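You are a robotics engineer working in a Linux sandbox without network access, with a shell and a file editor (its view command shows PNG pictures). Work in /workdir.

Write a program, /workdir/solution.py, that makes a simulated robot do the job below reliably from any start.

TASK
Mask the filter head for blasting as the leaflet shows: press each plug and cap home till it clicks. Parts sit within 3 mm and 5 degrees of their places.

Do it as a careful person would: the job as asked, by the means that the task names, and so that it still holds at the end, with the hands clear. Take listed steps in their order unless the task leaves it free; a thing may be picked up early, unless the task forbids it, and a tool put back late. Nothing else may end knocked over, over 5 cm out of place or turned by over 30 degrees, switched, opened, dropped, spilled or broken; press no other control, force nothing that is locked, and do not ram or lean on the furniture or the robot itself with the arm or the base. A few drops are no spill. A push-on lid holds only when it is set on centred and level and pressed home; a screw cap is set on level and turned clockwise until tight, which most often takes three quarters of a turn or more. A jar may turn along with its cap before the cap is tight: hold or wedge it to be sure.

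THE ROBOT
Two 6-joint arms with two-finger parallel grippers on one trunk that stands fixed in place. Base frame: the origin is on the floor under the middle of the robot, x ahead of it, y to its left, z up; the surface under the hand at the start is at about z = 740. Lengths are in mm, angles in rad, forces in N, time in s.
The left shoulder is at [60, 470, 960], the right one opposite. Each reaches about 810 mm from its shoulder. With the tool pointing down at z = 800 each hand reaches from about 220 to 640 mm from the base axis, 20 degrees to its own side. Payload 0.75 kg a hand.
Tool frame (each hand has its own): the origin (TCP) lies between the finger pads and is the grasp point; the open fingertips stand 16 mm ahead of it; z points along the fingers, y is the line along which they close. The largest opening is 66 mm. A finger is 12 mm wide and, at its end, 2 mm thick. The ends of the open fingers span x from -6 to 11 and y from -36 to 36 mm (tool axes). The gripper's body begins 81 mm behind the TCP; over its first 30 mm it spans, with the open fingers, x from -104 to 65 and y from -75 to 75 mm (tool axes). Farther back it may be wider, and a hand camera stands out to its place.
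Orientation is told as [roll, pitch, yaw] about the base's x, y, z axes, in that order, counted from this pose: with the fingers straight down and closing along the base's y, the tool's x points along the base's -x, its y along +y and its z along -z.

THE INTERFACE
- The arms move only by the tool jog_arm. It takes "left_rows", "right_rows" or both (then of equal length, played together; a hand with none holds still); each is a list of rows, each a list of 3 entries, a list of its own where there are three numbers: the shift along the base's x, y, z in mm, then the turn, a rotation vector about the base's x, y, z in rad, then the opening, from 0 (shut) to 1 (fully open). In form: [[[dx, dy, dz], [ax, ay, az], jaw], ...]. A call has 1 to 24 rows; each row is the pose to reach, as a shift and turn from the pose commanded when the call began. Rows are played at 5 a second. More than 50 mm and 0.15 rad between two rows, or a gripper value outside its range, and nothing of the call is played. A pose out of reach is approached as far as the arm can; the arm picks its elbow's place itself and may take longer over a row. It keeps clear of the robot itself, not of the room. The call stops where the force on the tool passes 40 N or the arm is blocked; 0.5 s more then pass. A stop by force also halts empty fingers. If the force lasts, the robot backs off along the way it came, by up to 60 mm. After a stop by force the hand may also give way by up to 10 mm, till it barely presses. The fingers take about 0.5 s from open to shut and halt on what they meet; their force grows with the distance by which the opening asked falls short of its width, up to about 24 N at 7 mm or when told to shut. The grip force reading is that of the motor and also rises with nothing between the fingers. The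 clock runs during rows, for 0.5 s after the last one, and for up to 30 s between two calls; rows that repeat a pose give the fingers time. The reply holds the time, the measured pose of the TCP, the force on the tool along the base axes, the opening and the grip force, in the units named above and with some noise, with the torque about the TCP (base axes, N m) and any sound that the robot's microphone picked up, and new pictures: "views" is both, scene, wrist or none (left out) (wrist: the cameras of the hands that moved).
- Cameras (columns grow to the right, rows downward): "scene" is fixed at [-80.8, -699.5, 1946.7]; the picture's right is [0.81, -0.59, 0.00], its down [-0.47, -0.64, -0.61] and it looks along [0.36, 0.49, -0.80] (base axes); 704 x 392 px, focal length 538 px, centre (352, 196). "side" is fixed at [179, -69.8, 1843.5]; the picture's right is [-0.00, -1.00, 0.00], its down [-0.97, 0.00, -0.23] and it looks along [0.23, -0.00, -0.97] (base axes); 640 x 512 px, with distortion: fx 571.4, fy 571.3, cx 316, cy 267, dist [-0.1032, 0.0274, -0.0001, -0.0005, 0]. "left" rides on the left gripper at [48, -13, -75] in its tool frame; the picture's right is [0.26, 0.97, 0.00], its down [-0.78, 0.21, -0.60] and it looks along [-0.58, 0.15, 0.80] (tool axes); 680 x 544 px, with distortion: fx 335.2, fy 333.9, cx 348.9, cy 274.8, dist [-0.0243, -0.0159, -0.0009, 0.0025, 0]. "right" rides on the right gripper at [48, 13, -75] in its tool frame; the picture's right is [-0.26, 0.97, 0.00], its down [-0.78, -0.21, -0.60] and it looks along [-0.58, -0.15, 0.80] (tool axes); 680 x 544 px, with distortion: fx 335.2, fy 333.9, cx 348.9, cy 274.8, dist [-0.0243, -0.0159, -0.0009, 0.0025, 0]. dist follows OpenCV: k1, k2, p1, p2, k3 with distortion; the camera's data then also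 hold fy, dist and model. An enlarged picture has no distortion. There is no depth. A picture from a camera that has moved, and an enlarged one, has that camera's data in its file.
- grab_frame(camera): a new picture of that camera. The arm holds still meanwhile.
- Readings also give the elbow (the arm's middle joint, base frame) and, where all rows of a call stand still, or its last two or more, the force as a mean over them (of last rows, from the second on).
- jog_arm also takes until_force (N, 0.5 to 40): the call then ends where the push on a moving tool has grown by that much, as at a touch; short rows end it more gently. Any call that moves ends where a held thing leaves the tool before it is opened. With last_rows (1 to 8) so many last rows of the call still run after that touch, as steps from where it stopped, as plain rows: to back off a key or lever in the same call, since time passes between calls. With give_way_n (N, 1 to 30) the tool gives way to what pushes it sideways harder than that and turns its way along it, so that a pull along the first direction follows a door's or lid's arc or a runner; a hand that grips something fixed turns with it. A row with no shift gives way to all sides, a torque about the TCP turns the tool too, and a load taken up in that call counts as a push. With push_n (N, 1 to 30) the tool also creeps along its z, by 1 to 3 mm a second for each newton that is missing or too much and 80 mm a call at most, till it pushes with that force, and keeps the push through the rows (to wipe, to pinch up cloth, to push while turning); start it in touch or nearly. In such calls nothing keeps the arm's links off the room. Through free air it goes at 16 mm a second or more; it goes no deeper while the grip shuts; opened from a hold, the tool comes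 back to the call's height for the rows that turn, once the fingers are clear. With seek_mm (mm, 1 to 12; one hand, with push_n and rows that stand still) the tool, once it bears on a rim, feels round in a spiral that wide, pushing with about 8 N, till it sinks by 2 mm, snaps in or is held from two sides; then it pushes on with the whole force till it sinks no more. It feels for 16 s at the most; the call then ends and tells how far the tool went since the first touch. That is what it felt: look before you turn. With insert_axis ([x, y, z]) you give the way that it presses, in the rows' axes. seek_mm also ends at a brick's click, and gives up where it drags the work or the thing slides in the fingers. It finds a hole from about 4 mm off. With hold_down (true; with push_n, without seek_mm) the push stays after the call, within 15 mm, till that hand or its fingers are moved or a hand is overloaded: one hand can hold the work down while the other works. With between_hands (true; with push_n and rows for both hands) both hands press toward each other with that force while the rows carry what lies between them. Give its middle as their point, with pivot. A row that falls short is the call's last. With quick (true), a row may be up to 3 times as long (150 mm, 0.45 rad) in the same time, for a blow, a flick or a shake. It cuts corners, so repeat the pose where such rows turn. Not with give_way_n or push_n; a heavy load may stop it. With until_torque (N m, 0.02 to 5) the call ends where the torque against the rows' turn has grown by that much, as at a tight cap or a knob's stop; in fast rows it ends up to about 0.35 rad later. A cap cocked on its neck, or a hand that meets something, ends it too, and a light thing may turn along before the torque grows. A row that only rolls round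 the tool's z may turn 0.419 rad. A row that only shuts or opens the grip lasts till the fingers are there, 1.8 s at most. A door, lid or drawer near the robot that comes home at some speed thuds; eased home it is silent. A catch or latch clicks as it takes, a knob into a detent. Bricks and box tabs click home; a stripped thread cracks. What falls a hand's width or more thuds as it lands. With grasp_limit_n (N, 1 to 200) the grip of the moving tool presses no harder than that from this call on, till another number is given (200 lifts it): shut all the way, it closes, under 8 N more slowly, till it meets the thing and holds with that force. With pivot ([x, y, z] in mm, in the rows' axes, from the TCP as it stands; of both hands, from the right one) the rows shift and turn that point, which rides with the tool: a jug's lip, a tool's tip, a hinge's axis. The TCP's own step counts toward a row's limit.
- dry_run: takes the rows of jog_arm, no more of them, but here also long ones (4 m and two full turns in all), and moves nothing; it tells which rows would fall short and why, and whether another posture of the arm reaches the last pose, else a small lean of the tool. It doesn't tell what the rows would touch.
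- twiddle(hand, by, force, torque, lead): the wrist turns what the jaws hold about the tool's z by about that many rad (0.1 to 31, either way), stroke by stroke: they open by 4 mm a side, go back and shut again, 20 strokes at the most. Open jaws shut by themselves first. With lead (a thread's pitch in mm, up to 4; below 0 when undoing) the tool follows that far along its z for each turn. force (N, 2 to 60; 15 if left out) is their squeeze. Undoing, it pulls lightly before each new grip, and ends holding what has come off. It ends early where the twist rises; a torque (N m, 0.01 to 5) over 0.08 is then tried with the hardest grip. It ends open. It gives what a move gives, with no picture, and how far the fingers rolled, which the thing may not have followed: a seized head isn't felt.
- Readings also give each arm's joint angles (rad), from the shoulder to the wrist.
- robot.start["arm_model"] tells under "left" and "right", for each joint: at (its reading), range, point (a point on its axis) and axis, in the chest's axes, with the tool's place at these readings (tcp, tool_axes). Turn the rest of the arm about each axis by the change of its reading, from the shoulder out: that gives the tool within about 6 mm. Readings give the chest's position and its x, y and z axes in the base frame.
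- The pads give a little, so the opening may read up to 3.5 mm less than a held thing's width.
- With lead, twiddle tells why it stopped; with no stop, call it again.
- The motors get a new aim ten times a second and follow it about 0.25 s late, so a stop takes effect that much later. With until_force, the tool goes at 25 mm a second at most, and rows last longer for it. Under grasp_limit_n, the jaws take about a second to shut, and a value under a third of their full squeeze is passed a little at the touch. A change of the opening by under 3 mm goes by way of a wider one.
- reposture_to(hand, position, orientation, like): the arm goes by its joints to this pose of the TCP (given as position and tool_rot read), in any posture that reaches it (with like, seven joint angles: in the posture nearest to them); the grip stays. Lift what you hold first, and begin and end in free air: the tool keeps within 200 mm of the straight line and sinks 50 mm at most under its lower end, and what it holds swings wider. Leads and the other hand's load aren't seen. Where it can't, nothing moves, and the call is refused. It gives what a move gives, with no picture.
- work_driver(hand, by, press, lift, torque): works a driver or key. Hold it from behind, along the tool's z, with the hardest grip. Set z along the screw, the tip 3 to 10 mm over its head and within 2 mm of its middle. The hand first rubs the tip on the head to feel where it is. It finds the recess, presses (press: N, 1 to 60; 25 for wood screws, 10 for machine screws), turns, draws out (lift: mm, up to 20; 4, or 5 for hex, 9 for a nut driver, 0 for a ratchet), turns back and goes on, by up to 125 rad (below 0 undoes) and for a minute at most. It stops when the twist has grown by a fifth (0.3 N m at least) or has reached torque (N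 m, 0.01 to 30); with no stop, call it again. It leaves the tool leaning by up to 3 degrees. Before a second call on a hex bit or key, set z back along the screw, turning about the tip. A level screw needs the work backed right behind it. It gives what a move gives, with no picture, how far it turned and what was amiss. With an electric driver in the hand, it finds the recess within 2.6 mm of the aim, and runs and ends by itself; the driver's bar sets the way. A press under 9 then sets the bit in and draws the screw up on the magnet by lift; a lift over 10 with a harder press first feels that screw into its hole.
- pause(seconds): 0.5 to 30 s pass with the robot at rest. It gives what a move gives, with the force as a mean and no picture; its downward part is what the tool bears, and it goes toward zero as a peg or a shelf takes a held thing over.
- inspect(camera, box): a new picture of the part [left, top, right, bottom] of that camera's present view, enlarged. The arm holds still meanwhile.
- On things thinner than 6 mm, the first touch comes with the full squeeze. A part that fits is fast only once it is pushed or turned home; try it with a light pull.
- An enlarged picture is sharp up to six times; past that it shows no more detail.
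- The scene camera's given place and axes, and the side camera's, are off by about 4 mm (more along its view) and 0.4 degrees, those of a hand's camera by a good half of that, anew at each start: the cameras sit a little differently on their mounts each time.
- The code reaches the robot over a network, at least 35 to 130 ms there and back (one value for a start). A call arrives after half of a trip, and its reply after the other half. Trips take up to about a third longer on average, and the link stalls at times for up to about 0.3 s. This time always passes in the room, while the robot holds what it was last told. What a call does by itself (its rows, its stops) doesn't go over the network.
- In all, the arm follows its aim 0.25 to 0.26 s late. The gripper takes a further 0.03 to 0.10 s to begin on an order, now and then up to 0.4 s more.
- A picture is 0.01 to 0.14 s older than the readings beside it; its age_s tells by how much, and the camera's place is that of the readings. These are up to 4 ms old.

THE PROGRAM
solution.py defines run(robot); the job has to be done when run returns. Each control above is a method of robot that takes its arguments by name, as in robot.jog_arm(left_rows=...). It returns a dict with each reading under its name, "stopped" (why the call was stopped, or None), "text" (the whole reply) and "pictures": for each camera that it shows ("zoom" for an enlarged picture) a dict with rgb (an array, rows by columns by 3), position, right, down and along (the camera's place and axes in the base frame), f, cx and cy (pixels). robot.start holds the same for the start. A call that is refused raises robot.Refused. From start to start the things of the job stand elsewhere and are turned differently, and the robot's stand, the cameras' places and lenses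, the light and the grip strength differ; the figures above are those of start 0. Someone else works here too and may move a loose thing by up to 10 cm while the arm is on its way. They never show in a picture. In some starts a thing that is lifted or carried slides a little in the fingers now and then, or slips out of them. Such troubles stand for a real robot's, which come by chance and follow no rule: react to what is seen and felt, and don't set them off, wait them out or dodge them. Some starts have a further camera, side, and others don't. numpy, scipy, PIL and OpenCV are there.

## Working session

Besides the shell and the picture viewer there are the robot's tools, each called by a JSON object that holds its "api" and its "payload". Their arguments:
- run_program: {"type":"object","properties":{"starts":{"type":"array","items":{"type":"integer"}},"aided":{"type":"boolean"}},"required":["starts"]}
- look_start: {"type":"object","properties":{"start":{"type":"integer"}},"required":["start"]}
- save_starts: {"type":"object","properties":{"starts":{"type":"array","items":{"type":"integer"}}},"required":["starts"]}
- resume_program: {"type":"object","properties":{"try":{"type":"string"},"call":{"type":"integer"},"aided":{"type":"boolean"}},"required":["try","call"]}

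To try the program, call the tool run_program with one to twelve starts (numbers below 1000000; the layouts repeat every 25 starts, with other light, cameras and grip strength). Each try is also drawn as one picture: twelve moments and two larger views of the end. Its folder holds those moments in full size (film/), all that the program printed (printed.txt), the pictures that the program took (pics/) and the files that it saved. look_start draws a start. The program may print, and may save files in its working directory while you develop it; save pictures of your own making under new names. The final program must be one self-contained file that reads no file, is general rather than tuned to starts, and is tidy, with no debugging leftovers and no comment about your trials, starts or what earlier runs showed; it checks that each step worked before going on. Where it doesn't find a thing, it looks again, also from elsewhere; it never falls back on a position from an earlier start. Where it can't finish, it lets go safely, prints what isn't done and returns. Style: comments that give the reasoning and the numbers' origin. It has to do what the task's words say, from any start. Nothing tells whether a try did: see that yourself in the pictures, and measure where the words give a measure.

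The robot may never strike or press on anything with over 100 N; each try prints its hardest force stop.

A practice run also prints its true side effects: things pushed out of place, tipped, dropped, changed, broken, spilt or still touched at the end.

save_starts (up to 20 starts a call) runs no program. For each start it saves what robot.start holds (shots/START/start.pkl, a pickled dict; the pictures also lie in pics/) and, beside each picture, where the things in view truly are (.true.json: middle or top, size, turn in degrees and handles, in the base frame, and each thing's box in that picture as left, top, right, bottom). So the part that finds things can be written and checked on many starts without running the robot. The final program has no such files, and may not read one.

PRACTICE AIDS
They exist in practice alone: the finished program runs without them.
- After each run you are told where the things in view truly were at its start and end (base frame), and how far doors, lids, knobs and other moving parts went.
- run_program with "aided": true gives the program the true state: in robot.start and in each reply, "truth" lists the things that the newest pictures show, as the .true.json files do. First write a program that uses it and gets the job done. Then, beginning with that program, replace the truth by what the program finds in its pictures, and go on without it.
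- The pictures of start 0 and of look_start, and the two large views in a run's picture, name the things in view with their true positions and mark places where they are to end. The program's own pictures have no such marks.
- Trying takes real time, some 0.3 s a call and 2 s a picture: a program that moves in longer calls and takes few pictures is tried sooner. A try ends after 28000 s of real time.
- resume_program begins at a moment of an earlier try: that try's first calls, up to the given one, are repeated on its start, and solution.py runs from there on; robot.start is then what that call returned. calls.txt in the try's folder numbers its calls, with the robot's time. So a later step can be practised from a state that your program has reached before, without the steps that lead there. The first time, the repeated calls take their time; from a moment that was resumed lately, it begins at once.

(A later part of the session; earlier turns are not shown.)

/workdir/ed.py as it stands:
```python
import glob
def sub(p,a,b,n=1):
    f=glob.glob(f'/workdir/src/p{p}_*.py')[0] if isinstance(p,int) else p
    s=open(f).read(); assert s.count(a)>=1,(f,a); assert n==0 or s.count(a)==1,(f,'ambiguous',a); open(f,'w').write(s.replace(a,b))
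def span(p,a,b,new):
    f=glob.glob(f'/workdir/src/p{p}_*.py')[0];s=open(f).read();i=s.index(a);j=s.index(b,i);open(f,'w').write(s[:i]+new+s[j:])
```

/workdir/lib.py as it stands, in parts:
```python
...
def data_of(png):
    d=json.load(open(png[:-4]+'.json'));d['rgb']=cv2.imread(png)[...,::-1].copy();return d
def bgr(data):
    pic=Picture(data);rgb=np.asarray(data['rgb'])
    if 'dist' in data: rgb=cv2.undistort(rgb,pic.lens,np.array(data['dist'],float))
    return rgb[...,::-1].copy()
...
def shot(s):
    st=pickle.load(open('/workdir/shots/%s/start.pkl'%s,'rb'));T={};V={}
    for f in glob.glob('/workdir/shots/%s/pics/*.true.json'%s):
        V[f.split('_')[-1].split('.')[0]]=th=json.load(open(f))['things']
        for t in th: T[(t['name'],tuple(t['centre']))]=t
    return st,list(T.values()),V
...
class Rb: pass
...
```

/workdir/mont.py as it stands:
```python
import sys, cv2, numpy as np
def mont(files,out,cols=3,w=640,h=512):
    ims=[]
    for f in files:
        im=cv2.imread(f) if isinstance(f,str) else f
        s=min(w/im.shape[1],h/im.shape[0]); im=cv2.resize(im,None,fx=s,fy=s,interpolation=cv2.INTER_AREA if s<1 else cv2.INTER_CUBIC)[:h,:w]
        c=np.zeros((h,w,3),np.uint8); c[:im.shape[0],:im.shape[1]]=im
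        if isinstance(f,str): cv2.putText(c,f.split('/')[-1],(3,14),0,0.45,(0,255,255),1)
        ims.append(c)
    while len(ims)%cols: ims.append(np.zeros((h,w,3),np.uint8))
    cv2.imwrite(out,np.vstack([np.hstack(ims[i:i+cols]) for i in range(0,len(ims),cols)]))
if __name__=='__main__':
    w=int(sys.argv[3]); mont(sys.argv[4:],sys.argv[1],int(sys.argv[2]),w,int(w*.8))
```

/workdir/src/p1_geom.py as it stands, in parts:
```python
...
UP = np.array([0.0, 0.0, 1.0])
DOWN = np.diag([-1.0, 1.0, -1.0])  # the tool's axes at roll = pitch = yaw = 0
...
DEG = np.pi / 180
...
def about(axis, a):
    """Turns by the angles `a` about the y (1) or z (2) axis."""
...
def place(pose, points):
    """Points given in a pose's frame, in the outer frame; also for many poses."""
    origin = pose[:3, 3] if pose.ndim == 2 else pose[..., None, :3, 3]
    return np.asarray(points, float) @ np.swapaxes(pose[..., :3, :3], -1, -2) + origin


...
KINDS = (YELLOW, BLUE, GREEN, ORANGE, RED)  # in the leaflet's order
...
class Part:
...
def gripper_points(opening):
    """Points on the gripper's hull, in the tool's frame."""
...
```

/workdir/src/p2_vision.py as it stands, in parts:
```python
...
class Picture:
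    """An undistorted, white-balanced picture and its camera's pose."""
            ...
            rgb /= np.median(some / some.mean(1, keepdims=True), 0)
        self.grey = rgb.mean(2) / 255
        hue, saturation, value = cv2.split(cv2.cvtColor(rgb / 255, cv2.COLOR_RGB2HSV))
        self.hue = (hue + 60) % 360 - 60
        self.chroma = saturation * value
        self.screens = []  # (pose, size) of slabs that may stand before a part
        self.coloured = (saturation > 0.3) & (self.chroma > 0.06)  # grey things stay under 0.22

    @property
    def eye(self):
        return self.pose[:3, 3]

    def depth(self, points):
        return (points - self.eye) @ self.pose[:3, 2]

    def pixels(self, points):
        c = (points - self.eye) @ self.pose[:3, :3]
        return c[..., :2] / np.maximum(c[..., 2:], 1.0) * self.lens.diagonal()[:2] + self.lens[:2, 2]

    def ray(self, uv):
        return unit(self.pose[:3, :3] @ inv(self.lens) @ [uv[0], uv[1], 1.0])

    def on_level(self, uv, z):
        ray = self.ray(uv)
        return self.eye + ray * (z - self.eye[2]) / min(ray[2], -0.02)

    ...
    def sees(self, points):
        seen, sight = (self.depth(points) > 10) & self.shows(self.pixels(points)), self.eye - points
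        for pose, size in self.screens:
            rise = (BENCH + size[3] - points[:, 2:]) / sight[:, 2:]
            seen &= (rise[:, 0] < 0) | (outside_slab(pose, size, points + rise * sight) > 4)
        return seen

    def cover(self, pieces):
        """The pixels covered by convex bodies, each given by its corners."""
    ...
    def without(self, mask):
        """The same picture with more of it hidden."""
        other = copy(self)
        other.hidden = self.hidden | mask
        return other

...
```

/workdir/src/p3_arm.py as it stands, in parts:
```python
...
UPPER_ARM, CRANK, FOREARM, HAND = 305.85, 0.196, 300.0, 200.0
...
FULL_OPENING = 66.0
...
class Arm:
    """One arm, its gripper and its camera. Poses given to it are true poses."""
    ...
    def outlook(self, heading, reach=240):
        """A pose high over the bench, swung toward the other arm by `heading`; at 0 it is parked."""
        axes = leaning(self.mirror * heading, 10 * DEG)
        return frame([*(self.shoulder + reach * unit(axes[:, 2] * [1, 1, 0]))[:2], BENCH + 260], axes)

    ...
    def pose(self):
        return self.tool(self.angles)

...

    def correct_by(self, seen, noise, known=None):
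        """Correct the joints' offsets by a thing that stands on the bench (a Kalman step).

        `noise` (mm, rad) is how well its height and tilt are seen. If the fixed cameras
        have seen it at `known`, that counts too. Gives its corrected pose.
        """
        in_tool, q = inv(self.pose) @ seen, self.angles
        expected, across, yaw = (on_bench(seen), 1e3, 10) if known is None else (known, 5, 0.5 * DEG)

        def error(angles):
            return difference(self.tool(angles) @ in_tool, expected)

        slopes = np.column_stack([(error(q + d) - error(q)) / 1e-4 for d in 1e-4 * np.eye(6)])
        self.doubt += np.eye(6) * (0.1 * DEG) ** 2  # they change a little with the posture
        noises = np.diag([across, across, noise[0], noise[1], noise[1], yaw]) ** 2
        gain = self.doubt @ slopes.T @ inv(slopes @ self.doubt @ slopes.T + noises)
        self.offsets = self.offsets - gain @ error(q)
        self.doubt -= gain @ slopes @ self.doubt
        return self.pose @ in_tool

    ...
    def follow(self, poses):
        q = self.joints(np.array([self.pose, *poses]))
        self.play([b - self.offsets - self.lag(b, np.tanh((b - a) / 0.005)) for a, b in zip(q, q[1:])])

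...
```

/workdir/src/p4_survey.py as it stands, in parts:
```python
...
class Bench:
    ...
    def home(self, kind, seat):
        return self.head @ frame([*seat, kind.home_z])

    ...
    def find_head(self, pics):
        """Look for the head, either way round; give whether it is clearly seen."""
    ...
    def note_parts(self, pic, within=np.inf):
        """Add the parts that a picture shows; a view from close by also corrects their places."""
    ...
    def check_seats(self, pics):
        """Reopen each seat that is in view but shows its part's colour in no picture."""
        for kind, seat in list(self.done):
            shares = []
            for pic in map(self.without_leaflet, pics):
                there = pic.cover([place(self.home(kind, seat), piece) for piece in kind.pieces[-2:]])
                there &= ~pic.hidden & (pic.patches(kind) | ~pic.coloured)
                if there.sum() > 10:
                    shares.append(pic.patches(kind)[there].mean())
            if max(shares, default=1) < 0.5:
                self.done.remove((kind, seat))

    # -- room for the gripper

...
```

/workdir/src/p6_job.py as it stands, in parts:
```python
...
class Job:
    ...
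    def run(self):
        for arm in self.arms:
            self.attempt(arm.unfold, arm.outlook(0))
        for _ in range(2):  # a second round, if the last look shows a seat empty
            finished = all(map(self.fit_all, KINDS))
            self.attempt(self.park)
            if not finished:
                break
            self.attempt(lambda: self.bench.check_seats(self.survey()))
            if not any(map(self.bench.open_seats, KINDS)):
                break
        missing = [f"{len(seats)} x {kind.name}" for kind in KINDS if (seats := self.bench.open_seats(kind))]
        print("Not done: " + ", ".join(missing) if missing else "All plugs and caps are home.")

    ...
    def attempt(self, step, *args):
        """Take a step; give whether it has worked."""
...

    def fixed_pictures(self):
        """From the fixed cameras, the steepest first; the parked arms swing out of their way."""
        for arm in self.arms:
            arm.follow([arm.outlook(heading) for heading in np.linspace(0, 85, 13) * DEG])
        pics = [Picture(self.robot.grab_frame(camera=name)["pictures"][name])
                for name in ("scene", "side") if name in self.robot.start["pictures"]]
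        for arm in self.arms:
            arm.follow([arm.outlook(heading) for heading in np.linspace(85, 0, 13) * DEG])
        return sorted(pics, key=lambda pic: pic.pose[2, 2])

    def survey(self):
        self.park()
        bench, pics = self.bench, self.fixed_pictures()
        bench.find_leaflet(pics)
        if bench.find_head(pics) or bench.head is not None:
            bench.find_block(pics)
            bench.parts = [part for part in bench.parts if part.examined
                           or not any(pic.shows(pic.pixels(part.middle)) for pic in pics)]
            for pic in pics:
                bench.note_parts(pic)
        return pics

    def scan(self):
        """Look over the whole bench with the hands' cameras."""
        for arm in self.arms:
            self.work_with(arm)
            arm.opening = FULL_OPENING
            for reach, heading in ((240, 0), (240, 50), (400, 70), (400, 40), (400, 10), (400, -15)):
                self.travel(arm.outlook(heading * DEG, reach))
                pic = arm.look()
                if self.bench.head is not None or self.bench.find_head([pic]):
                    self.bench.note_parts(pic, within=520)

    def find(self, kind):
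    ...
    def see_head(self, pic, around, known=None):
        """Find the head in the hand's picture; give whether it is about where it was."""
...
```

{"api": "run_program", "payload": {"starts": [58,60,62,51,78,59,88,65,55,61,57,91]}}

```text
start 58: the program ran to its end; ended at 679 s after 402 calls; force stops 0; side effects: none; picture: runs/030_start58/film.png
truly, at the start (base frame, mm): filter head middle [569.0, -19.0, 761.0], turned -92.0 degrees; yellow spigot cap middle [484.0, -232.0, 750.0], turned -155.0 degrees; blue masking plug middle [720.0, 194.0, 756.0], turned -99.0 degrees; blue masking plug middle [309.0, 332.0, 756.0], turned -129.0 degrees; green masking plug middle [396.0, 294.0, 756.0], turned -176.0 degrees; green masking plug middle [648.0, 201.0, 756.0], turned 136.0 degrees; green masking plug middle [274.0, 116.0, 756.0], turned -103.0 degrees; orange masking plug middle [664.0, 397.0, 756.0], turned 58.0 degrees; orange masking plug middle [434.0, 49.0, 756.0], turned 118.0 degrees; red stud cap middle [389.0, -279.0, 752.0], turned -115.0 degrees; red stud cap middle [484.0, -372.0, 752.0], turned -111.0 degrees; red stud cap middle [681.0, -432.0, 752.0], turned -90.0 degrees; red stud cap middle [402.0, -38.0, 752.0], turned -11.0 degrees; plug block middle [536.0, 282.0, 749.0], turned -90.0 degrees
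truly, at the end (base frame, mm): filter head middle [569.0, -19.0, 761.0], turned -92.0 degrees; yellow spigot cap middle [569.0, -19.0, 777.0], turned -104.0 degrees; blue masking plug middle [567.0, -93.0, 781.0], turned -120.0 degrees; blue masking plug middle [571.0, 55.0, 781.0], turned -72.0 degrees; green masking plug middle [627.0, -21.0, 782.0], turned 51.0 degrees; green masking plug middle [624.0, 27.0, 781.0], turned 82.0 degrees; green masking plug middle [622.0, -69.0, 781.0], turned -148.0 degrees; orange masking plug middle [515.0, 12.0, 781.0], turned -9.0 degrees; orange masking plug middle [513.0, -48.0, 781.0], turned 111.0 degrees; red stud cap middle [508.0, -120.0, 777.0], turned -89.0 degrees; red stud cap middle [624.0, -123.0, 777.0], turned -134.0 degrees; red stud cap middle [514.0, 84.0, 777.0], turned -15.0 degrees; red stud cap middle [630.0, 81.0, 777.0], turned 29.0 degrees; plug block middle [536.0, 282.0, 749.0], turned -90.0 degrees
All plugs and caps are home.

start 60: the program ran to its end; ended at 628 s after 392 calls; force stops 0; side effects: none; picture: runs/030_start60/film.png
truly, at the start (base frame, mm): filter head middle [499.0, 53.0, 761.0], turned -27.0 degrees; yellow spigot cap middle [579.0, -143.0, 750.0], turned 149.0 degrees; blue masking plug middle [666.0, 290.0, 756.0], turned -149.0 degrees; blue masking plug middle [378.0, 355.0, 756.0], turned -147.0 degrees; green masking plug middle [699.0, 350.0, 756.0], turned -80.0 degrees; green masking plug middle [589.0, 443.0, 756.0], turned 79.0 degrees; green masking plug middle [292.0, 410.0, 756.0], turned -74.0 degrees; orange masking plug middle [354.0, 206.0, 756.0], turned -3.0 degrees; orange masking plug middle [628.0, 392.0, 756.0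], turned -91.0 degrees; red stud cap middle [612.0, -303.0, 752.0], turned -50.0 degrees; red stud cap middle [379.0, -200.0, 752.0], turned 109.0 degrees; red stud cap middle [516.0, -230.0, 752.0], turned -140.0 degrees; red stud cap middle [326.0, -207.0, 752.0], turned -166.0 degrees; plug block middle [486.0, 331.0, 749.0], turned -90.0 degrees
truly, at the end (base frame, mm): filter head middle [498.0, 53.0, 761.0], turned -27.0 degrees; yellow spigot cap middle [498.0, 53.0, 777.0], turned 178.0 degrees; blue masking plug middle [564.0, 20.0, 781.0], turned -171.0 degrees; blue masking plug middle [432.0, 86.0, 781.0], turned -179.0 degrees; green masking plug middle [524.0, 105.0, 781.0], turned -104.0 degrees; green masking plug middle [566.0, 80.0, 781.0], turned 44.0 degrees; green masking plug middle [480.0, 123.0, 781.0], turned -107.0 degrees; orange masking plug middle [447.0, 18.0, 781.0], turned 10.0 degrees; orange masking plug middle [500.0, -9.0, 781.0], turned -121.0 degrees; red stud cap middle [433.0, 151.0, 777.0], turned 69.0 degrees; red stud cap middle [381.0, 47.0, 777.0], turned 120.0 degrees; red stud cap middle [563.0, -45.0, 777.0], turned -108.0 degrees; red stud cap middle [616.0, 59.0, 777.0], turned -125.0 degrees; plug block middle [486.0, 331.0, 749.0], turned -90.0 degrees
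All plugs and caps are home.

start 62: the program ran to its end; ended at 597 s after 367 calls; force stops 0; side effects: none; picture: runs/030_start62/film.png
truly, at the start (base frame, mm): filter head middle [495.0, -50.0, 761.0], turned -90.0 degrees; yellow spigot cap middle [625.0, -30.0, 750.0], turned -25.0 degrees; blue masking plug middle [601.0, 173.0, 756.0], turned 45.0 degrees; blue masking plug middle [417.0, 415.0, 756.0], turned 50.0 degrees; green masking plug middle [652.0, 286.0, 756.0], turned -15.0 degrees; green masking plug middle [342.0, -24.0, 756.0], turned 161.0 degrees; green masking plug middle [295.0, 156.0, 756.0], turned -106.0 degrees; orange masking plug middle [352.0, 99.0, 756.0], turned 151.0 degrees; orange masking plug middle [301.0, 112.0, 756.0], turned -159.0 degrees; red stud cap middle [492.0, -235.0, 752.0], turned -47.0 degrees; red stud cap middle [622.0, -214.0, 752.0], turned -85.0 degrees; red stud cap middle [311.0, -294.0, 752.0], turned -178.0 degrees; red stud cap middle [372.0, -315.0, 752.0], turned 80.0 degrees; plug block middle [486.0, 231.0, 749.0], turned -90.0 degrees
truly, at the end (base frame, mm): filter head middle [495.0, -50.0, 761.0], turned -90.0 degrees; yellow spigot cap middle [495.0, -50.0, 777.0], turned 21.0 degrees; blue masking plug middle [494.0, -124.0, 781.0], turned -34.0 degrees; blue masking plug middle [495.0, 24.0, 781.0], turned -27.0 degrees; green masking plug middle [549.0, -2.0, 781.0], turned -49.0 degrees; green masking plug middle [548.0, -98.0, 781.0], turned 143.0 degrees; green masking plug middle [553.0, -50.0, 781.0], turned -126.0 degrees; orange masking plug middle [440.0, -20.0, 781.0], turned 135.0 degrees; orange masking plug middle [439.0, -80.0, 781.0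], turned 177.0 degrees; red stud cap middle [553.0, 52.0, 777.0], turned -106.0 degrees; red stud cap middle [437.0, 52.0, 777.0], turned -54.0 degrees; red stud cap middle [436.0, -152.0, 777.0], turned -165.0 degrees; red stud cap middle [552.0, -152.0, 777.0], turned 66.0 degrees; plug block middle [486.0, 231.0, 749.0], turned -90.0 degrees
All plugs and caps are home.

start 51: the program ran to its end; ended at 570 s after 348 calls; force stops 0; side effects: none; picture: runs/030_start51/film.png
truly, at the start (base frame, mm): filter head middle [420.0, 98.0, 761.0], turned -176.0 degrees; yellow spigot cap middle [419.0, -142.0, 750.0], turned -24.0 degrees; blue masking plug middle [342.0, 408.0, 756.0], turned 140.0 degrees; blue masking plug middle [316.0, 478.0, 756.0], turned 138.0 degrees; green masking plug middle [493.0, 232.0, 756.0], turned 156.0 degrees; green masking plug middle [384.0, 281.0, 756.0], turned -47.0 degrees; green masking plug middle [610.0, 500.0, 756.0], turned -1.0 degrees; orange masking plug middle [324.0, 313.0, 756.0], turned 32.0 degrees; orange masking plug middle [551.0, -51.0, 756.0], turned 79.0 degrees; red stud cap middle [586.0, 19.0, 752.0], turned -90.0 degrees; red stud cap middle [407.0, -310.0, 752.0], turned -180.0 degrees; red stud cap middle [486.0, -225.0, 752.0], turned -150.0 degrees; red stud cap middle [586.0, -309.0, 752.0], turned -70.0 degrees; plug block middle [486.0, 382.0, 749.0], turned -90.0 degrees
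truly, at the end (base frame, mm): filter head middle [420.0, 98.0, 761.0], turned -176.0 degrees; yellow spigot cap middle [420.0, 98.0, 777.0], turned -49.0 degrees; blue masking plug middle [346.0, 92.0, 781.0], turned 91.0 degrees; blue masking plug middle [494.0, 103.0, 781.0], turned 97.0 degrees; green masking plug middle [425.0, 40.0, 781.0], turned 131.0 degrees; green masking plug middle [376.0, 40.0, 781.0], turned -60.0 degrees; green masking plug middle [472.0, 47.0, 781.0], turned -48.0 degrees; orange masking plug middle [446.0, 155.0, 781.0], turned 24.0 degrees; orange masking plug middle [386.0, 150.0, 781.0], turned 87.0 degrees; red stud cap middle [518.0, 163.0, 777.0], turned -128.0 degrees; red stud cap middle [323.0, 32.0, 777.0], turned -118.0 degrees; red stud cap middle [314.0, 148.0, 777.0], turned -143.0 degrees; red stud cap middle [526.0, 47.0, 777.0], turned -82.0 degrees; plug block middle [486.0, 382.0, 749.0], turned -90.0 degrees
All plugs and caps are home.

start 78: the program ran to its end; ended at 641 s after 392 calls; force stops 0; side effects: none; picture: runs/030_start78/film.png
truly, at the start (base frame, mm): filter head middle [495.0, -150.0, 761.0], turned -90.0 degrees; yellow spigot cap middle [442.0, -471.0, 750.0], turned 149.0 degrees; blue masking plug middle [623.0, -13.0, 756.0], turned 129.0 degrees; blue masking plug middle [502.0, 303.0, 756.0], turned 155.0 degrees; green masking plug middle [328.0, -46.0, 756.0], turned 152.0 degrees; green masking plug middle [634.0, 45.0, 756.0], turned -130.0 degrees; green masking plug middle [629.0, -121.0, 756.0], turned -167.0 degrees; orange masking plug middle [330.0, -132.0, 756.0], turned -113.0 degrees; orange masking plug middle [340.0, -183.0, 756.0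], turned -18.0 degrees; red stud cap middle [483.0, -312.0, 752.0], turned 158.0 degrees; red stud cap middle [556.0, -319.0, 752.0], turned 2.0 degrees; red stud cap middle [589.0, -404.0, 752.0], turned 97.0 degrees; red stud cap middle [361.0, -281.0, 752.0], turned 28.0 degrees; plug block middle [486.0, 131.0, 749.0], turned -90.0 degrees; leaflet middle [793.0, -237.0, 873.0], turned -86.0 degrees
truly, at the end (base frame, mm): filter head middle [495.0, -150.0, 761.0], turned -90.0 degrees; yellow spigot cap middle [495.0, -150.0, 777.0], turned 175.0 degrees; blue masking plug middle [495.0, -224.0, 781.0], turned -163.0 degrees; blue masking plug middle [495.0, -76.0, 781.0], turned 65.0 degrees; green masking plug middle [549.0, -198.0, 781.0], turned 106.0 degrees; green masking plug middle [549.0, -102.0, 781.0], turned 131.0 degrees; green masking plug middle [553.0, -150.0, 781.0], turned -145.0 degrees; orange masking plug middle [440.0, -120.0, 781.0], turned -124.0 degrees; orange masking plug middle [440.0, -180.0, 781.0], turned -27.0 degrees; red stud cap middle [437.0, -48.0, 777.0], turned -179.0 degrees; red stud cap middle [553.0, -252.0, 777.0], turned 11.0 degrees; red stud cap middle [553.0, -48.0, 777.0], turned 116.0 degrees; red stud cap middle [437.0, -252.0, 777.0], turned 44.0 degrees
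After 5 parts: as the green plug sits in the fingers, its place is out of reach
All plugs and caps are home.

start 59: the program ran to its end; ended at 653 s after 392 calls; force stops 0; side effects: none; picture: runs/030_start59/film.png
truly, at the start (base frame, mm): filter head middle [530.0, -36.0, 761.0], turned -83.0 degrees; yellow spigot cap middle [433.0, -426.0, 750.0], turned 55.0 degrees; blue masking plug middle [559.0, 396.0, 756.0], turned -31.0 degrees; blue masking plug middle [661.0, 275.0, 756.0], turned -89.0 degrees; green masking plug middle [479.0, 428.0, 756.0], turned -87.0 degrees; green masking plug middle [697.0, 163.0, 756.0], turned -75.0 degrees; green masking plug middle [345.0, -40.0, 756.0], turned -170.0 degrees; orange masking plug middle [370.0, 56.0, 756.0], turned 12.0 degrees; orange masking plug middle [601.0, 214.0, 756.0], turned -100.0 degrees; red stud cap middle [516.0, -328.0, 752.0], turned -99.0 degrees; red stud cap middle [562.0, -204.0, 752.0], turned 138.0 degrees; red stud cap middle [497.0, -206.0, 752.0], turned -93.0 degrees; red stud cap middle [396.0, -303.0, 752.0], turned 105.0 degrees; plug block middle [486.0, 231.0, 749.0], turned -90.0 degrees; leaflet middle [742.0, -156.0, 873.0], turned -89.0 degrees
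truly, at the end (base frame, mm): filter head middle [529.0, -36.0, 761.0], turned -83.0 degrees; yellow spigot cap middle [529.0, -36.0, 777.0], turned 140.0 degrees; blue masking plug middle [538.0, -109.0, 781.0], turned 24.0 degrees; blue masking plug middle [521.0, 38.0, 781.0], turned -114.0 degrees; green masking plug middle [577.0, 18.0, 781.0], turned -51.0 degrees; green masking plug middle [587.0, -29.0, 781.0], turned -90.0 degrees; green masking plug middle [588.0, -77.0, 781.0], turned -175.0 degrees; orange masking plug middle [471.0, -12.0, 781.0], turned 24.0 degrees; orange masking plug middle [478.0, -72.0, 781.0], turned -120.0 degrees; red stud cap middle [598.0, -130.0, 777.0], turned -96.0 degrees; red stud cap middle [460.0, 59.0, 777.0], turned 177.0 degrees; red stud cap middle [483.0, -144.0, 777.0], turned -84.0 degrees; red stud cap middle [575.0, 72.0, 777.0], turned 148.0 degrees; plug block middle [486.0, 231.0, 749.0], turned -90.0 degrees
After 10 parts: the red stud cap has moved
All plugs and caps are home.

start 88: the program ran to its end; ended at 900 s after 515 calls; force stops 0; side effects: none; picture: runs/030_start88/film.png
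truly, at the start (base frame, mm): filter head middle [402.0, -2.0, 761.0], turned 150.0 degrees; yellow spigot cap middle [483.0, -235.0, 750.0], turned -5.0 degrees; blue masking plug middle [397.0, 455.0, 756.0], turned -90.0 degrees; blue masking plug middle [295.0, 226.0, 756.0], turned -9.0 degrees; green masking plug middle [342.0, 347.0, 756.0], turned -169.0 degrees; green masking plug middle [635.0, 225.0, 756.0], turned 6.0 degrees; green masking plug middle [338.0, 169.0, 756.0], turned 21.0 degrees; orange masking plug middle [621.0, 178.0, 756.0], turned -157.0 degrees; orange masking plug middle [681.0, 191.0, 756.0], turned 51.0 degrees; red stud cap middle [530.0, -402.0, 752.0], turned -75.0 degrees; red stud cap middle [322.0, -270.0, 752.0], turned 120.0 degrees; red stud cap middle [566.0, -307.0, 752.0], turned 104.0 degrees; red stud cap middle [469.0, -468.0, 752.0], turned 25.0 degrees; plug block middle [486.0, 281.0, 749.0], turned -90.0 degrees; leaflet middle [740.0, -82.0, 873.0], turned -80.0 degrees
truly, at the end (base frame, mm): filter head middle [402.0, -2.0, 761.0], turned 150.0 degrees; yellow spigot cap middle [402.0, -2.0, 777.0], turned 28.0 degrees; blue masking plug middle [466.0, -39.0, 781.0], turned 171.0 degrees; blue masking plug middle [338.0, 34.0, 781.0], turned -22.0 degrees; green masking plug middle [373.0, -53.0, 781.0], turned 118.0 degrees; green masking plug middle [417.0, -73.0, 781.0], turned -36.0 degrees; green masking plug middle [334.0, -26.0, 781.0], turned 20.0 degrees; orange masking plug middle [403.0, 60.0, 781.0], turned -156.0 degrees; orange masking plug middle [455.0, 31.0, 781.0], turned -33.0 degrees; red stud cap middle [342.0, 98.0, 777.0], turned -4.0 degrees; red stud cap middle [462.0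, -103.0, 777.0], turned 102.0 degrees; red stud cap middle [519.0, -2.0, 777.0], turned 145.0 degrees; red stud cap middle [285.0, -2.0, 777.0], turned 83.0 degrees; plug block middle [486.0, 281.0, 749.0], turned -90.0 degrees
After 11 parts: the red stud cap isn't where it was seen
After 11 parts: the red stud cap isn't where it was seen
Not done: 1 x red stud cap

start 65: the program ran to its end; ended at 547 s after 354 calls; force stops 0; side effects: none; picture: runs/030_start65/film.png
truly, at the start (base frame, mm): filter head middle [424.0, 66.0, 761.0], turned 9.0 degrees; yellow spigot cap middle [589.0, -353.0, 750.0], turned -41.0 degrees; blue masking plug middle [464.0, 568.0, 756.0], turned -26.0 degrees; blue masking plug middle [592.0, 155.0, 756.0], turned -1.0 degrees; green masking plug middle [450.0, 194.0, 756.0], turned 70.0 degrees; green masking plug middle [325.0, 346.0, 756.0], turned -96.0 degrees; green masking plug middle [609.0, 214.0, 756.0], turned 98.0 degrees; orange masking plug middle [562.0, 219.0, 756.0], turned -176.0 degrees; orange masking plug middle [381.0, 454.0, 756.0], turned 1.0 degrees; red stud cap middle [601.0, 76.0, 752.0], turned -8.0 degrees; red stud cap middle [490.0, -236.0, 752.0], turned -153.0 degrees; red stud cap middle [441.0, -303.0, 752.0], turned 84.0 degrees; red stud cap middle [508.0, -116.0, 752.0], turned 38.0 degrees; plug block middle [536.0, 382.0, 749.0], turned -90.0 degrees
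truly, at the end (base frame, mm): filter head middle [423.0, 66.0, 761.0], turned 9.0 degrees; yellow spigot cap middle [423.0, 66.0, 777.0], turned -8.0 degrees; blue masking plug middle [350.0, 55.0, 781.0], turned -94.0 degrees; blue masking plug middle [496.0, 78.0, 781.0], turned -13.0 degrees; green masking plug middle [368.0, 112.0, 781.0], turned 60.0 degrees; green masking plug middle [462.0, 127.0, 781.0], turned -109.0 degrees; green masking plug middle [414.0, 124.0, 781.0], turned 74.0 degrees; orange masking plug middle [462.0, 17.0, 781.0], turned 154.0 degrees; orange masking plug middle [402.0, 7.0, 781.0], turned -53.0 degrees; red stud cap middle [515.0, 139.0, 777.0], turned -22.0 degrees; red stud cap middle [314.0, 108.0, 777.0], turned -115.0 degrees; red stud cap middle [332.0, -7.0, 777.0], turned 123.0 degrees; red stud cap middle [533.0, 25.0, 777.0], turned 24.0 degrees; plug block middle [536.0, 382.0, 749.0], turned -90.0 degrees
All plugs and caps are home.

start 55: the program ran to its end; ended at 613 s after 373 calls; force stops 0; side effects: none; picture: runs/030_start55/film.png
truly, at the start (base frame, mm): filter head middle [503.0, 113.0, 761.0], turned -91.0 degrees; yellow spigot cap middle [491.0, -197.0, 750.0], turned 109.0 degrees; blue masking plug middle [606.0, 375.0, 756.0], turned 50.0 degrees; blue masking plug middle [705.0, 432.0, 756.0], turned 151.0 degrees; green masking plug middle [622.0, 449.0, 756.0], turned -113.0 degrees; green masking plug middle [266.0, 278.0, 756.0], turned -157.0 degrees; green masking plug middle [338.0, 164.0, 756.0], turned -14.0 degrees; orange masking plug middle [364.0, 110.0, 756.0], turned -164.0 degrees; orange masking plug middle [614.0, 157.0, 756.0], turned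 175.0 degrees; red stud cap middle [463.0, -139.0, 752.0], turned 163.0 degrees; red stud cap middle [512.0, -106.0, 752.0], turned -55.0 degrees; red stud cap middle [517.0, -63.0, 752.0], turned 150.0 degrees; red stud cap middle [311.0, -155.0, 752.0], turned -176.0 degrees; plug block middle [486.0, 431.0, 749.0], turned -90.0 degrees
truly, at the end (base frame, mm): filter head middle [502.0, 113.0, 761.0], turned -91.0 degrees; yellow spigot cap middle [502.0, 113.0, 777.0], turned 44.0 degrees; blue masking plug middle [501.0, 39.0, 781.0], turned 22.0 degrees; blue masking plug middle [503.0, 187.0, 781.0], turned 121.0 degrees; green masking plug middle [556.0, 64.0, 781.0], turned -150.0 degrees; green masking plug middle [557.0, 160.0, 781.0], turned -142.0 degrees; green masking plug middle [560.0, 112.0, 781.0], turned -18.0 degrees; orange masking plug middle [448.0, 144.0, 781.0], turned -153.0 degrees; orange masking plug middle [447.0, 84.0, 781.0], turned 153.0 degrees; red stud cap middle [443.0, 12.0, 777.0], turned 180.0 degrees; red stud cap middle [559.0, 10.0, 777.0], turned 9.0 degrees; red stud cap middle [562.0, 214.0, 777.0], turned 99.0 degrees; red stud cap middle [446.0, 216.0, 777.0], turned -99.0 degrees; plug block middle [486.0, 431.0, 749.0], turned -90.0 degrees
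All plugs and caps are home.

start 61: the program ran to its end; ended at 609 s after 371 calls; force stops 0; side effects: none; picture: runs/030_start61/film.png
truly, at the start (base frame, mm): filter head middle [422.0, -150.0, 761.0], turned 16.0 degrees; yellow spigot cap middle [621.0, -571.0, 750.0], turned -120.0 degrees; blue masking plug middle [634.0, 191.0, 756.0], turned -70.0 degrees; blue masking plug middle [422.0, 297.0, 756.0], turned 45.0 degrees; green masking plug middle [346.0, 203.0, 756.0], turned 75.0 degrees; green masking plug middle [607.0, 92.0, 756.0], turned 56.0 degrees; green masking plug middle [393.0, 125.0, 756.0], turned 172.0 degrees; orange masking plug middle [349.0, 90.0, 756.0], turned -115.0 degrees; orange masking plug middle [580.0, -308.0, 756.0], turned 31.0 degrees; red stud cap middle [624.0, -211.0, 752.0], turned 33.0 degrees; red stud cap middle [505.0, -354.0, 752.0], turned -61.0 degrees; red stud cap middle [478.0, -291.0, 752.0], turned 104.0 degrees; red stud cap middle [311.0, -392.0, 752.0], turned -159.0 degrees; plug block middle [486.0, 131.0, 749.0], turned -90.0 degrees; leaflet middle [755.0, -208.0, 873.0], turned -90.0 degrees
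truly, at the end (base frame, mm): filter head middle [422.0, -149.0, 761.0], turned 16.0 degrees; yellow spigot cap middle [422.0, -149.0, 777.0], turned -66.0 degrees; blue masking plug middle [351.0, -170.0, 781.0], turned -132.0 degrees; blue masking plug middle [493.0, -128.0, 781.0], turned 117.0 degrees; green masking plug middle [360.0, -111.0, 781.0], turned 14.0 degrees; green masking plug middle [453.0, -84.0, 781.0], turned 15.0 degrees; green masking plug middle [405.0, -93.0, 781.0], turned 136.0 degrees; orange masking plug middle [466.0, -193.0, 781.0], turned -143.0 degrees; orange masking plug middle [408.0, -210.0, 781.0], turned 54.0 degrees; red stud cap middle [503.0, -65.0, 777.0], turned 50.0 degrees; red stud cap middle [308.0, -122.0, 777.0], turned -17.0 degrees; red stud cap middle [536.0, -176.0, 777.0], turned 108.0 degrees; red stud cap middle [340.0, -233.0, 777.0], turned -109.0 degrees
All plugs and caps are home.

start 57: the program ran to its end; ended at 780 s after 457 calls; force stops 0; side effects: none; picture: runs/030_start57/film.png
truly, at the start (base frame, mm): filter head middle [536.0, -110.0, 761.0], turned -90.0 degrees; yellow spigot cap middle [326.0, -213.0, 750.0], turned -111.0 degrees; blue masking plug middle [630.0, 123.0, 756.0], turned 29.0 degrees; blue masking plug middle [310.0, 93.0, 756.0], turned 146.0 degrees; green masking plug middle [717.0, 366.0, 756.0], turned -90.0 degrees; green masking plug middle [431.0, 65.0, 756.0], turned 66.0 degrees; green masking plug middle [639.0, 454.0, 756.0], turned -89.0 degrees; orange masking plug middle [370.0, 269.0, 756.0], turned -69.0 degrees; orange masking plug middle [540.0, 66.0, 756.0], turned 62.0 degrees; red stud cap middle [384.0, -225.0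, 752.0], turned -12.0 degrees; red stud cap middle [444.0, -471.0, 752.0], turned 66.0 degrees; red stud cap middle [505.0, -285.0, 752.0], turned -24.0 degrees; red stud cap middle [540.0, -372.0, 752.0], turned 104.0 degrees
truly, at the end (base frame, mm): filter head middle [536.0, -110.0, 761.0], turned -90.0 degrees; yellow spigot cap middle [536.0, -110.0, 777.0], turned -117.0 degrees; blue masking plug middle [536.0, -36.0, 781.0], turned 2.0 degrees; blue masking plug middle [536.0, -184.0, 781.0], turned 116.0 degrees; green masking plug middle [594.0, -110.0, 781.0], turned -161.0 degrees; green masking plug middle [590.0, -158.0, 781.0], turned 42.0 degrees; green masking plug middle [590.0, -62.0, 781.0], turned -174.0 degrees; orange masking plug middle [481.0, -80.0, 781.0], turned -17.0 degrees; orange masking plug middle [481.0, -140.0, 781.0], turned 72.0 degrees; red stud cap middle [478.0, -212.0, 777.0], turned -20.0 degrees; red stud cap middle [594.0, -212.0, 777.0], turned 76.0 degrees; red stud cap middle [477.0, -8.0, 777.0], turned -11.0 degrees; red stud cap middle [593.0, -8.0, 777.0], turned -156.0 degrees; plug block middle [536.0, 282.0, 749.0], turned -90.0 degrees
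After 7 parts: the orange plug isn't where it was seen
All plugs and caps are home.

start 91: the program ran to its end; ended at 663 s after 402 calls; force stops 0; side effects: none; picture: runs/030_start91/film.png
truly, at the start (base frame, mm): filter head middle [396.0, 172.0, 761.0], turned 5.0 degrees; yellow spigot cap middle [644.0, -133.0, 750.0], turned -27.0 degrees; blue masking plug middle [647.0, 257.0, 756.0], turned -129.0 degrees; blue masking plug middle [403.0, 341.0, 756.0], turned 144.0 degrees; green masking plug middle [544.0, 579.0, 751.0], turned -174.0 degrees; green masking plug middle [678.0, 490.0, 756.0], turned 56.0 degrees; green masking plug middle [425.0, 402.0, 756.0], turned -71.0 degrees; orange masking plug middle [632.0, 442.0, 756.0], turned -26.0 degrees; orange masking plug middle [652.0, 317.0, 756.0], turned 174.0 degrees; red stud cap middle [430.0, 38.0, 752.0], turned 178.0 degrees; red stud cap middle [662.0, 61.0, 752.0], turned 179.0 degrees; red stud cap middle [676.0, 157.0, 752.0], turned 27.0 degrees; red stud cap middle [500.0, -108.0, 752.0], turned 58.0 degrees; plug block middle [536.0, 432.0, 749.0], turned -90.0 degrees
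truly, at the end (base frame, mm): filter head middle [396.0, 172.0, 761.0], turned 5.0 degrees; yellow spigot cap middle [396.0, 172.0, 777.0], turned 29.0 degrees; blue masking plug middle [470.0, 179.0, 781.0], turned -154.0 degrees; blue masking plug middle [322.0, 166.0, 781.0], turned 109.0 degrees; green masking plug middle [343.0, 222.0, 781.0], turned -13.0 degrees; green masking plug middle [439.0, 230.0, 781.0], turned 13.0 degrees; green masking plug middle [391.0, 230.0, 781.0], turned -81.0 degrees; orange masking plug middle [371.0, 115.0, 781.0], turned -72.0 degrees; orange masking plug middle [430.0, 120.0, 781.0], turned 136.0 degrees; red stud cap middle [289.0, 221.0, 777.0], turned -162.0 degrees; red stud cap middle [493.0, 239.0, 777.0], turned 85.0 degrees; red stud cap middle [502.0, 123.0, 777.0], turned 76.0 degrees; red stud cap middle [299.0, 106.0, 777.0], turned 86.0 degrees; plug block middle [536.0, 432.0, 749.0], turned -90.0 degrees
All plugs and caps are home.
```

```bash
cd /workdir; grep -n -B22 -A30 -m1 "PRINT After" runs/030_start88/log.txt | grep -v alight | cut -c1-260; echo ....; tail -32 runs/030_start88/log.txt | cut -c1-260
```

```text
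288-324 > fit (-102 58)
289-326   see_head = True Fit<402.3 0.1 740.6 t0.9> 112 0.84
291-329   see_head = True Fit<401.9 -1.8 739.7 t0.3> 104 0.91
292-329   follow_part = Fit<462.9 -104.1 788.3 t0.7> 68 0.85
293-330   follow_part = Fit<462.4 -103.6 789.4 t0.4> 71 0.89
294-330   see_load = None <8.4 -0.4 28.5 t166.0> 14.8
296-338   press = None 26.2 True 8
297-339   grip 28.0 27.7 [-0.6 0.3 0. ]
298-341   see_head = True Fit<401.7 -2.2 739.5 t0.3> 97 0.95
299-341   follow_part = Fit<461.8 -103.0 764.1 t1.3> 105 0.81
300-341   follow_part = Fit<461.4 -102.6 765.8 t1.4> 98 0.76
301-347   find_head = True Fit<496.4 286.2 746.3 t6.0> 278 0.25
302-347   survey = (.) head <404.9 2.2 740.0 t0.0> block <488.3 285.2 740.0 t0.0> leaf <648.0 -104.0 740.0 t0.0> ()
303-347 > advance red stud cap
304-352   find_head = True Fit<512.8 325.4 712.9 t5.5> 284 0.25
305-352   survey = (.) head <404.7 2.0 740.0 t0.0> block <488.3 285.2 740.0 t0.0> leaf <648.0 -104.0 740.0 t0.0> ()
306-377   scan = None (o<400.4 51.8 762.0 t0.0> r<337.2 87.6 762.0 t0.0> r<280.3 -27.9 740.0 t0.0> r<279.6 18.7 740.0 t0.0>)
307-377   route = Move 0.0 right <337.0 86.9 792.5 t160.0> q[ 1.1 0.9 1. 0.1 0.8 -0.2] -> (102, 58) <287.3 1.6 765.0 t0.0>
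308-380   see_head = True Fit<401.9 -2.1 739.6 t0.3> 149 0.91
309-382   see_head = True Fit<401.6 -2.0 739.5 t0.1> 283 0.96
310:382 PRINT After 11 parts: the red stud cap isn't where it was seen
311-382 > recover
312-385   grip 66.0 65.9 [ 0.1 -0.2 1.5]
313-392   find_head = True Fit<508.3 310.1 725.8 t4.1> 272 0.24
314-392   survey = (.) head <404.5 1.8 740.0 t0.0> block <488.3 285.2 740.0 t0.0> leaf <648.0 -104.0 740.0 t0.0> ()
315-392 > advance red stud cap
316-397   find_head = True Fit<508.4 309.6 725.7 t4.3> 270 0.24
317-397   survey = (.) head <404.6 1.9 740.0 t0.0> block <488.3 285.2 740.0 t0.0> leaf <648.0 -104.0 740.0 t0.0> ()
318-422   scan = None (o<401.5 51.5 762.0 t0.0> r<280.5 -27.9 740.0 t0.0> r<280.7 20.3 740.0 t0.0>)
319-422   route = Move inf left <277.2 8.3 752.0 t90.0> q[-1.3 1.7 0.2 0.9 2.7 2.4] -> (102, 58) <287.2 1.5 765.0 t0.0>
320-426   see_head = True Fit<402.0 -4.3 737.7 t0.3> 282 0.96
321-428   see_head = True Fit<402.6 -5.7 739.1 t0.0> 268 0.98
322-428 PRINT After 11 parts: the red stud cap isn't where it was seen
323-428 > recover
324-431   grip 66.0 65.9 [-0.1 0.1 0.4]
325-437   find_head = True Fit<501.3 295.9 737.7 t5.4> 266 0.23
326-437   survey = (.) head <404.3 1.6 740.0 t0.0> block <488.3 285.2 740.0 t0.0> leaf <648.0 -104.0 740.0 t0.0> ()
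327-437 > advance red stud cap
328-442   find_head = True Fit<497.5 288.6 744.1 t6.0> 269 0.24
329-442   survey = (.) head <404.4 1.7 740.0 t0.0> block <488.3 285.2 740.0 t0.0> leaf <648.0 -104.0 740.0 t0.0> ()
330-467   scan = None (o<405.9 48.6 762.0 t0.0> r<282.9 -31.0 740.0 t0.0>)
331-467   route = Move 0.4 right <282.5 -31.7 770.5 t160.0> q[ 1.1 0.6 1.8 -0.1 0.4 0.1] -> (102, 58) <287.1 1.4 765.0 t0.0>
332-470   see_head = True Fit<401.7 -0.4 740.0 t0.3> 304 0.97
333-470   follow_part = Fit<285.9 2.2 763.2 t0.6> 103 0.75
334-470   route = Move 0.0 right <285.6 1.8 793.7 t160.6> q[ 1.1 0.6 1.6 -0.1 0.6 0.2] -> (102, 58) <284.6 -0.2 765.5 t0.2>
335-472   see_head = True Fit<401.9 -0.6 740.7 t0.2> 352 0.95
336-472   follow_part = Fit<285.3 0.9 763.8 t1.4> 92 0.70
337-472   follow_part = Fit<285.1 0.5 764.7 t2.4> 89 0.68
338-473   grip 0.0 0.2 [ 0.3 0.3 -0.2]
....
431   grip 66.0 65.9 [-0.1 0.1 0.4]
437   find_head = True Fit<501.3 295.9 737.7 t5.4> 266 0.23
437   survey = (.) head <404.3 1.6 740.0 t0.0> block <488.3 285.2 740.0 t0.0> leaf <648.0 -104.0 740.0 t0.0> ()
437 > advance red stud cap
442   find_head = True Fit<497.5 288.6 744.1 t6.0> 269 0.24
442   survey = (.) head <404.4 1.7 740.0 t0.0> block <488.3 285.2 740.0 t0.0> leaf <648.0 -104.0 740.0 t0.0> ()
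467   scan = None (o<405.9 48.6 762.0 t0.0> r<282.9 -31.0 740.0 t0.0>)
467   route = Move 0.4 right <282.5 -31.7 770.5 t160.0> q[ 1.1 0.6 1.8 -0.1 0.4 0.1] -> (102, 58) <287.1 1.4 765.0 t0.0>
470   see_head = True Fit<401.7 -0.4 740.0 t0.3> 304 0.97
470   follow_part = Fit<285.9 2.2 763.2 t0.6> 103 0.75
470   route = Move 0.0 right <285.6 1.8 793.7 t160.6> q[ 1.1 0.6 1.6 -0.1 0.6 0.2] -> (102, 58) <284.6 -0.2 765.5 t0.2>
472   see_head = True Fit<401.9 -0.6 740.7 t0.2> 352 0.95
472   follow_part = Fit<285.3 0.9 763.8 t1.4> 92 0.70
472   follow_part = Fit<285.1 0.5 764.7 t2.4> 89 0.68
473   grip 0.0 0.2 [ 0.3 0.3 -0.2]
474   alight = [ 0.8 0.9 -0.2]
475   alight = [ 0. -0. 0.4]
488   press = None 25.0 False 24
490   see_head = True Fit<402.1 -0.5 740.1 t0.3> 267 0.94
490   follow_part = Fit<285.3 1.6 763.1 t1.5> 94 0.71
490   follow_part = Fit<285.1 1.2 764.3 t1.6> 95 0.73
491   grip 0.0 0.2 [0.1 0.2 0.3]
492   alight = [-0.8 -0.6 -0.4]
493   alight = [0.6 0.3 0.2]
506   press = None 25.3 False 24
508   see_head = True Fit<402.2 0.0 740.0 t0.1> 263 0.95
508   follow_part = Fit<285.7 1.7 762.9 t0.5> 94 0.71
508   follow_part = Fit<285.4 1.3 764.2 t1.3> 87 0.67
515   find_head = True Fit<490.2 273.8 757.6 t6.8> 299 0.26
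515   survey = (.) head <404.4 1.7 740.0 t0.0> block <488.3 285.2 740.0 t0.0> leaf <648.0 -104.0 740.0 t0.0> ()
515 PRINT Not done: 1 x red stud cap
515 real s 965.5
```

```bash
cd /workdir && ls runs/030_start88/pics/*scene.png; python - <<'E'
import glob,cv2
from mont import mont
fs=sorted(glob.glob('runs/030_start88/pics/*scene.png'))
ims=[cv2.imread(f) for f in (fs[1],fs[-1])]
mont(ims,'v/a.png',2,704,392)
E
grep -c " scan " runs/030_*/log.txt
```

```text
runs/030_start88/pics/000_scene.png
runs/030_start88/pics/006_scene.png
runs/030_start88/pics/390_scene.png
runs/030_start88/pics/395_scene.png
runs/030_start88/pics/437_scene.png
runs/030_start88/pics/442_scene.png
runs/030_start88/pics/484_scene.png
runs/030_start88/pics/489_scene.png
runs/030_start88/pics/564_scene.png
runs/030_start51/log.txt:0
runs/030_start55/log.txt:0
runs/030_start57/log.txt:0
runs/030_start58/log.txt:0
runs/030_start59/log.txt:0
runs/030_start60/log.txt:0
runs/030_start61/log.txt:0
runs/030_start62/log.txt:0
runs/030_start65/log.txt:0
runs/030_start78/log.txt:0
runs/030_start88/log.txt:3
runs/030_start91/log.txt:0
```

View /workdir/v/a.png

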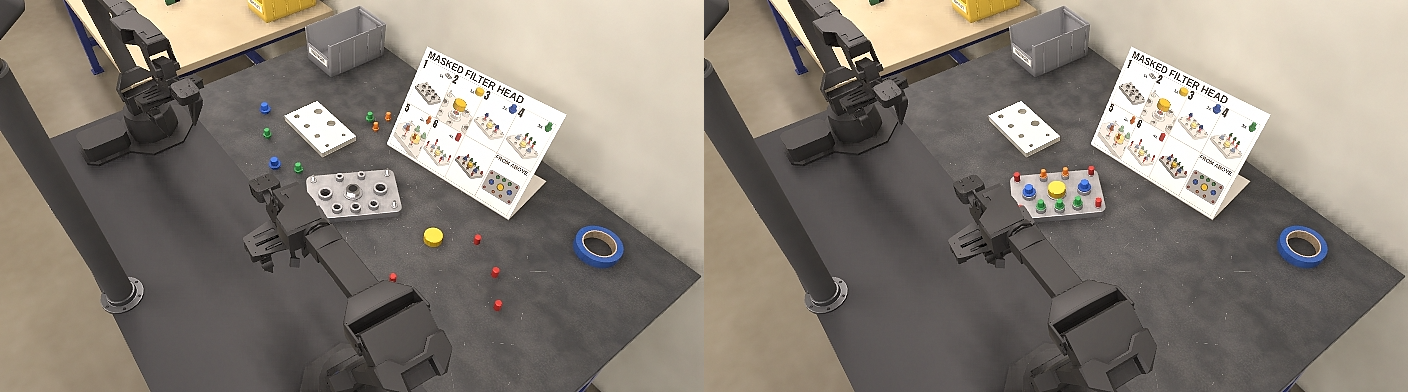

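```bash
cd /workdir && python - <<'E'
from ed import *
sub(3,'''    def correct_by(self, seen''','''    @property
    def body(self):
        """Convex pieces that enclose the arm, whose links are up to 100 mm thick."""
        cube = np.array(list(product((50, -50), repeat=3)))
        joints = [self.shoulder - 100 * UP, self.shoulder, self.reply[self.side + "_elbow"],
                  place(self.pose, -HAND * UP)]
        links = [np.vstack([a + cube, b + cube]) for a, b in zip(joints, joints[1:])]
        return links + [np.vstack(place(self.pose, gripper_points(FULL_OPENING))[:, None] + cube / 3)]

    def correct_by(self, seen''')
span(6,"    def fixed_pictures(self):","    def survey(self):",'''    def fixed_pictures(self):
        """From the fixed cameras, the steepest first; the parked arms swing out of their way."""
        cameras, pics = [name for name in ("scene", "side") if name in self.robot.start["pictures"]], []
        for swing in ((0, 85), (85, 0)):
            for arm in self.arms:
                arm.follow([arm.outlook(heading) for heading in np.linspace(*swing, 13) * DEG])
            for name in cameras[:2 - len(pics)]:  # a lone camera looks twice, to see behind the arms
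                pic = Picture(self.robot.grab_frame(camera=name)["pictures"][name])
                pics.append(pic.without(pic.cover([piece for arm in self.arms for piece in arm.body])))
        return sorted(pics, key=lambda pic: pic.pose[2, 2])

''')
sub(6,'''                if self.bench.head is not None or self.bench.find_head([pic]):
                    self.bench.note_parts(pic, within=520)
''','''                if bench.head is not None or bench.find_head([pic]):
                    if pic.sees(bench.head[None, :3, 3]).all():
                        self.see_head(pic, bench.head[:3, 3])
                    bench.note_parts(pic, within=520)
''')
sub(6,'''        """Look over the whole bench with the hands' cameras."""
''','''        """Look over the whole bench with the hands' cameras."""
        bench = self.bench
''')
sub(4,'''        """Reopen each seat that is in view but shows its part's colour in no picture."""
''','''        """Reopen, for a close look, each seat that is in view but nowhere shows its part's colour."""
''')
sub(4,'''                self.done.remove((kind, seat))
''','''                self.done.remove((kind, seat))
                self.parts.append(Part(kind, self.home(kind, seat)))
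''')
span(6,"        for _ in range(2):  # a second round","        missing = [",
'''        if all(map(self.fit_all, KINDS)):
            self.attempt(lambda: self.bench.check_seats(self.survey()))
            all(map(self.fit_all, KINDS))
        self.attempt(self.park)
''')
E
cat > t19.py <<'E'
from lib import *
ims=[]
for run in sys.argv[1:]:
  for cam in ('scene','side'):
    fs=sorted(glob.glob(f'runs/{run}/pics/*{cam}.png'))
    if len(fs)<2: continue
    d=data_of(fs[1]);pic=Picture(d);im=bgr(d);r=Rb();r.start=shot(0)[0];P=[]
    for side in('left','right'):
        a=Arm(r,side);p=a.outlook(85*DEG);q=a.joints(p);el=a.shoulder+UPPER_ARM*(about(2,q[0])@about(1,q[1]+CRANK))[:,2]
        a.reply={side+'_position':p[:3,3],side+'_tool_rot':Rotation.from_matrix(p[:3,:3]@DOWN).as_euler('xyz'),side+'_elbow':el};P+=a.body
    c,_=cv2.findContours(pic.cover(P).astype(np.uint8),1,1);cv2.drawContours(im,c,-1,(0,255,255),1);ims.append(im)
mont(ims,'v/a.png',3,520,340)
E
python t19.py 030_start88 030_start58 029_start63 029_start74
```

```text
(no output)
```

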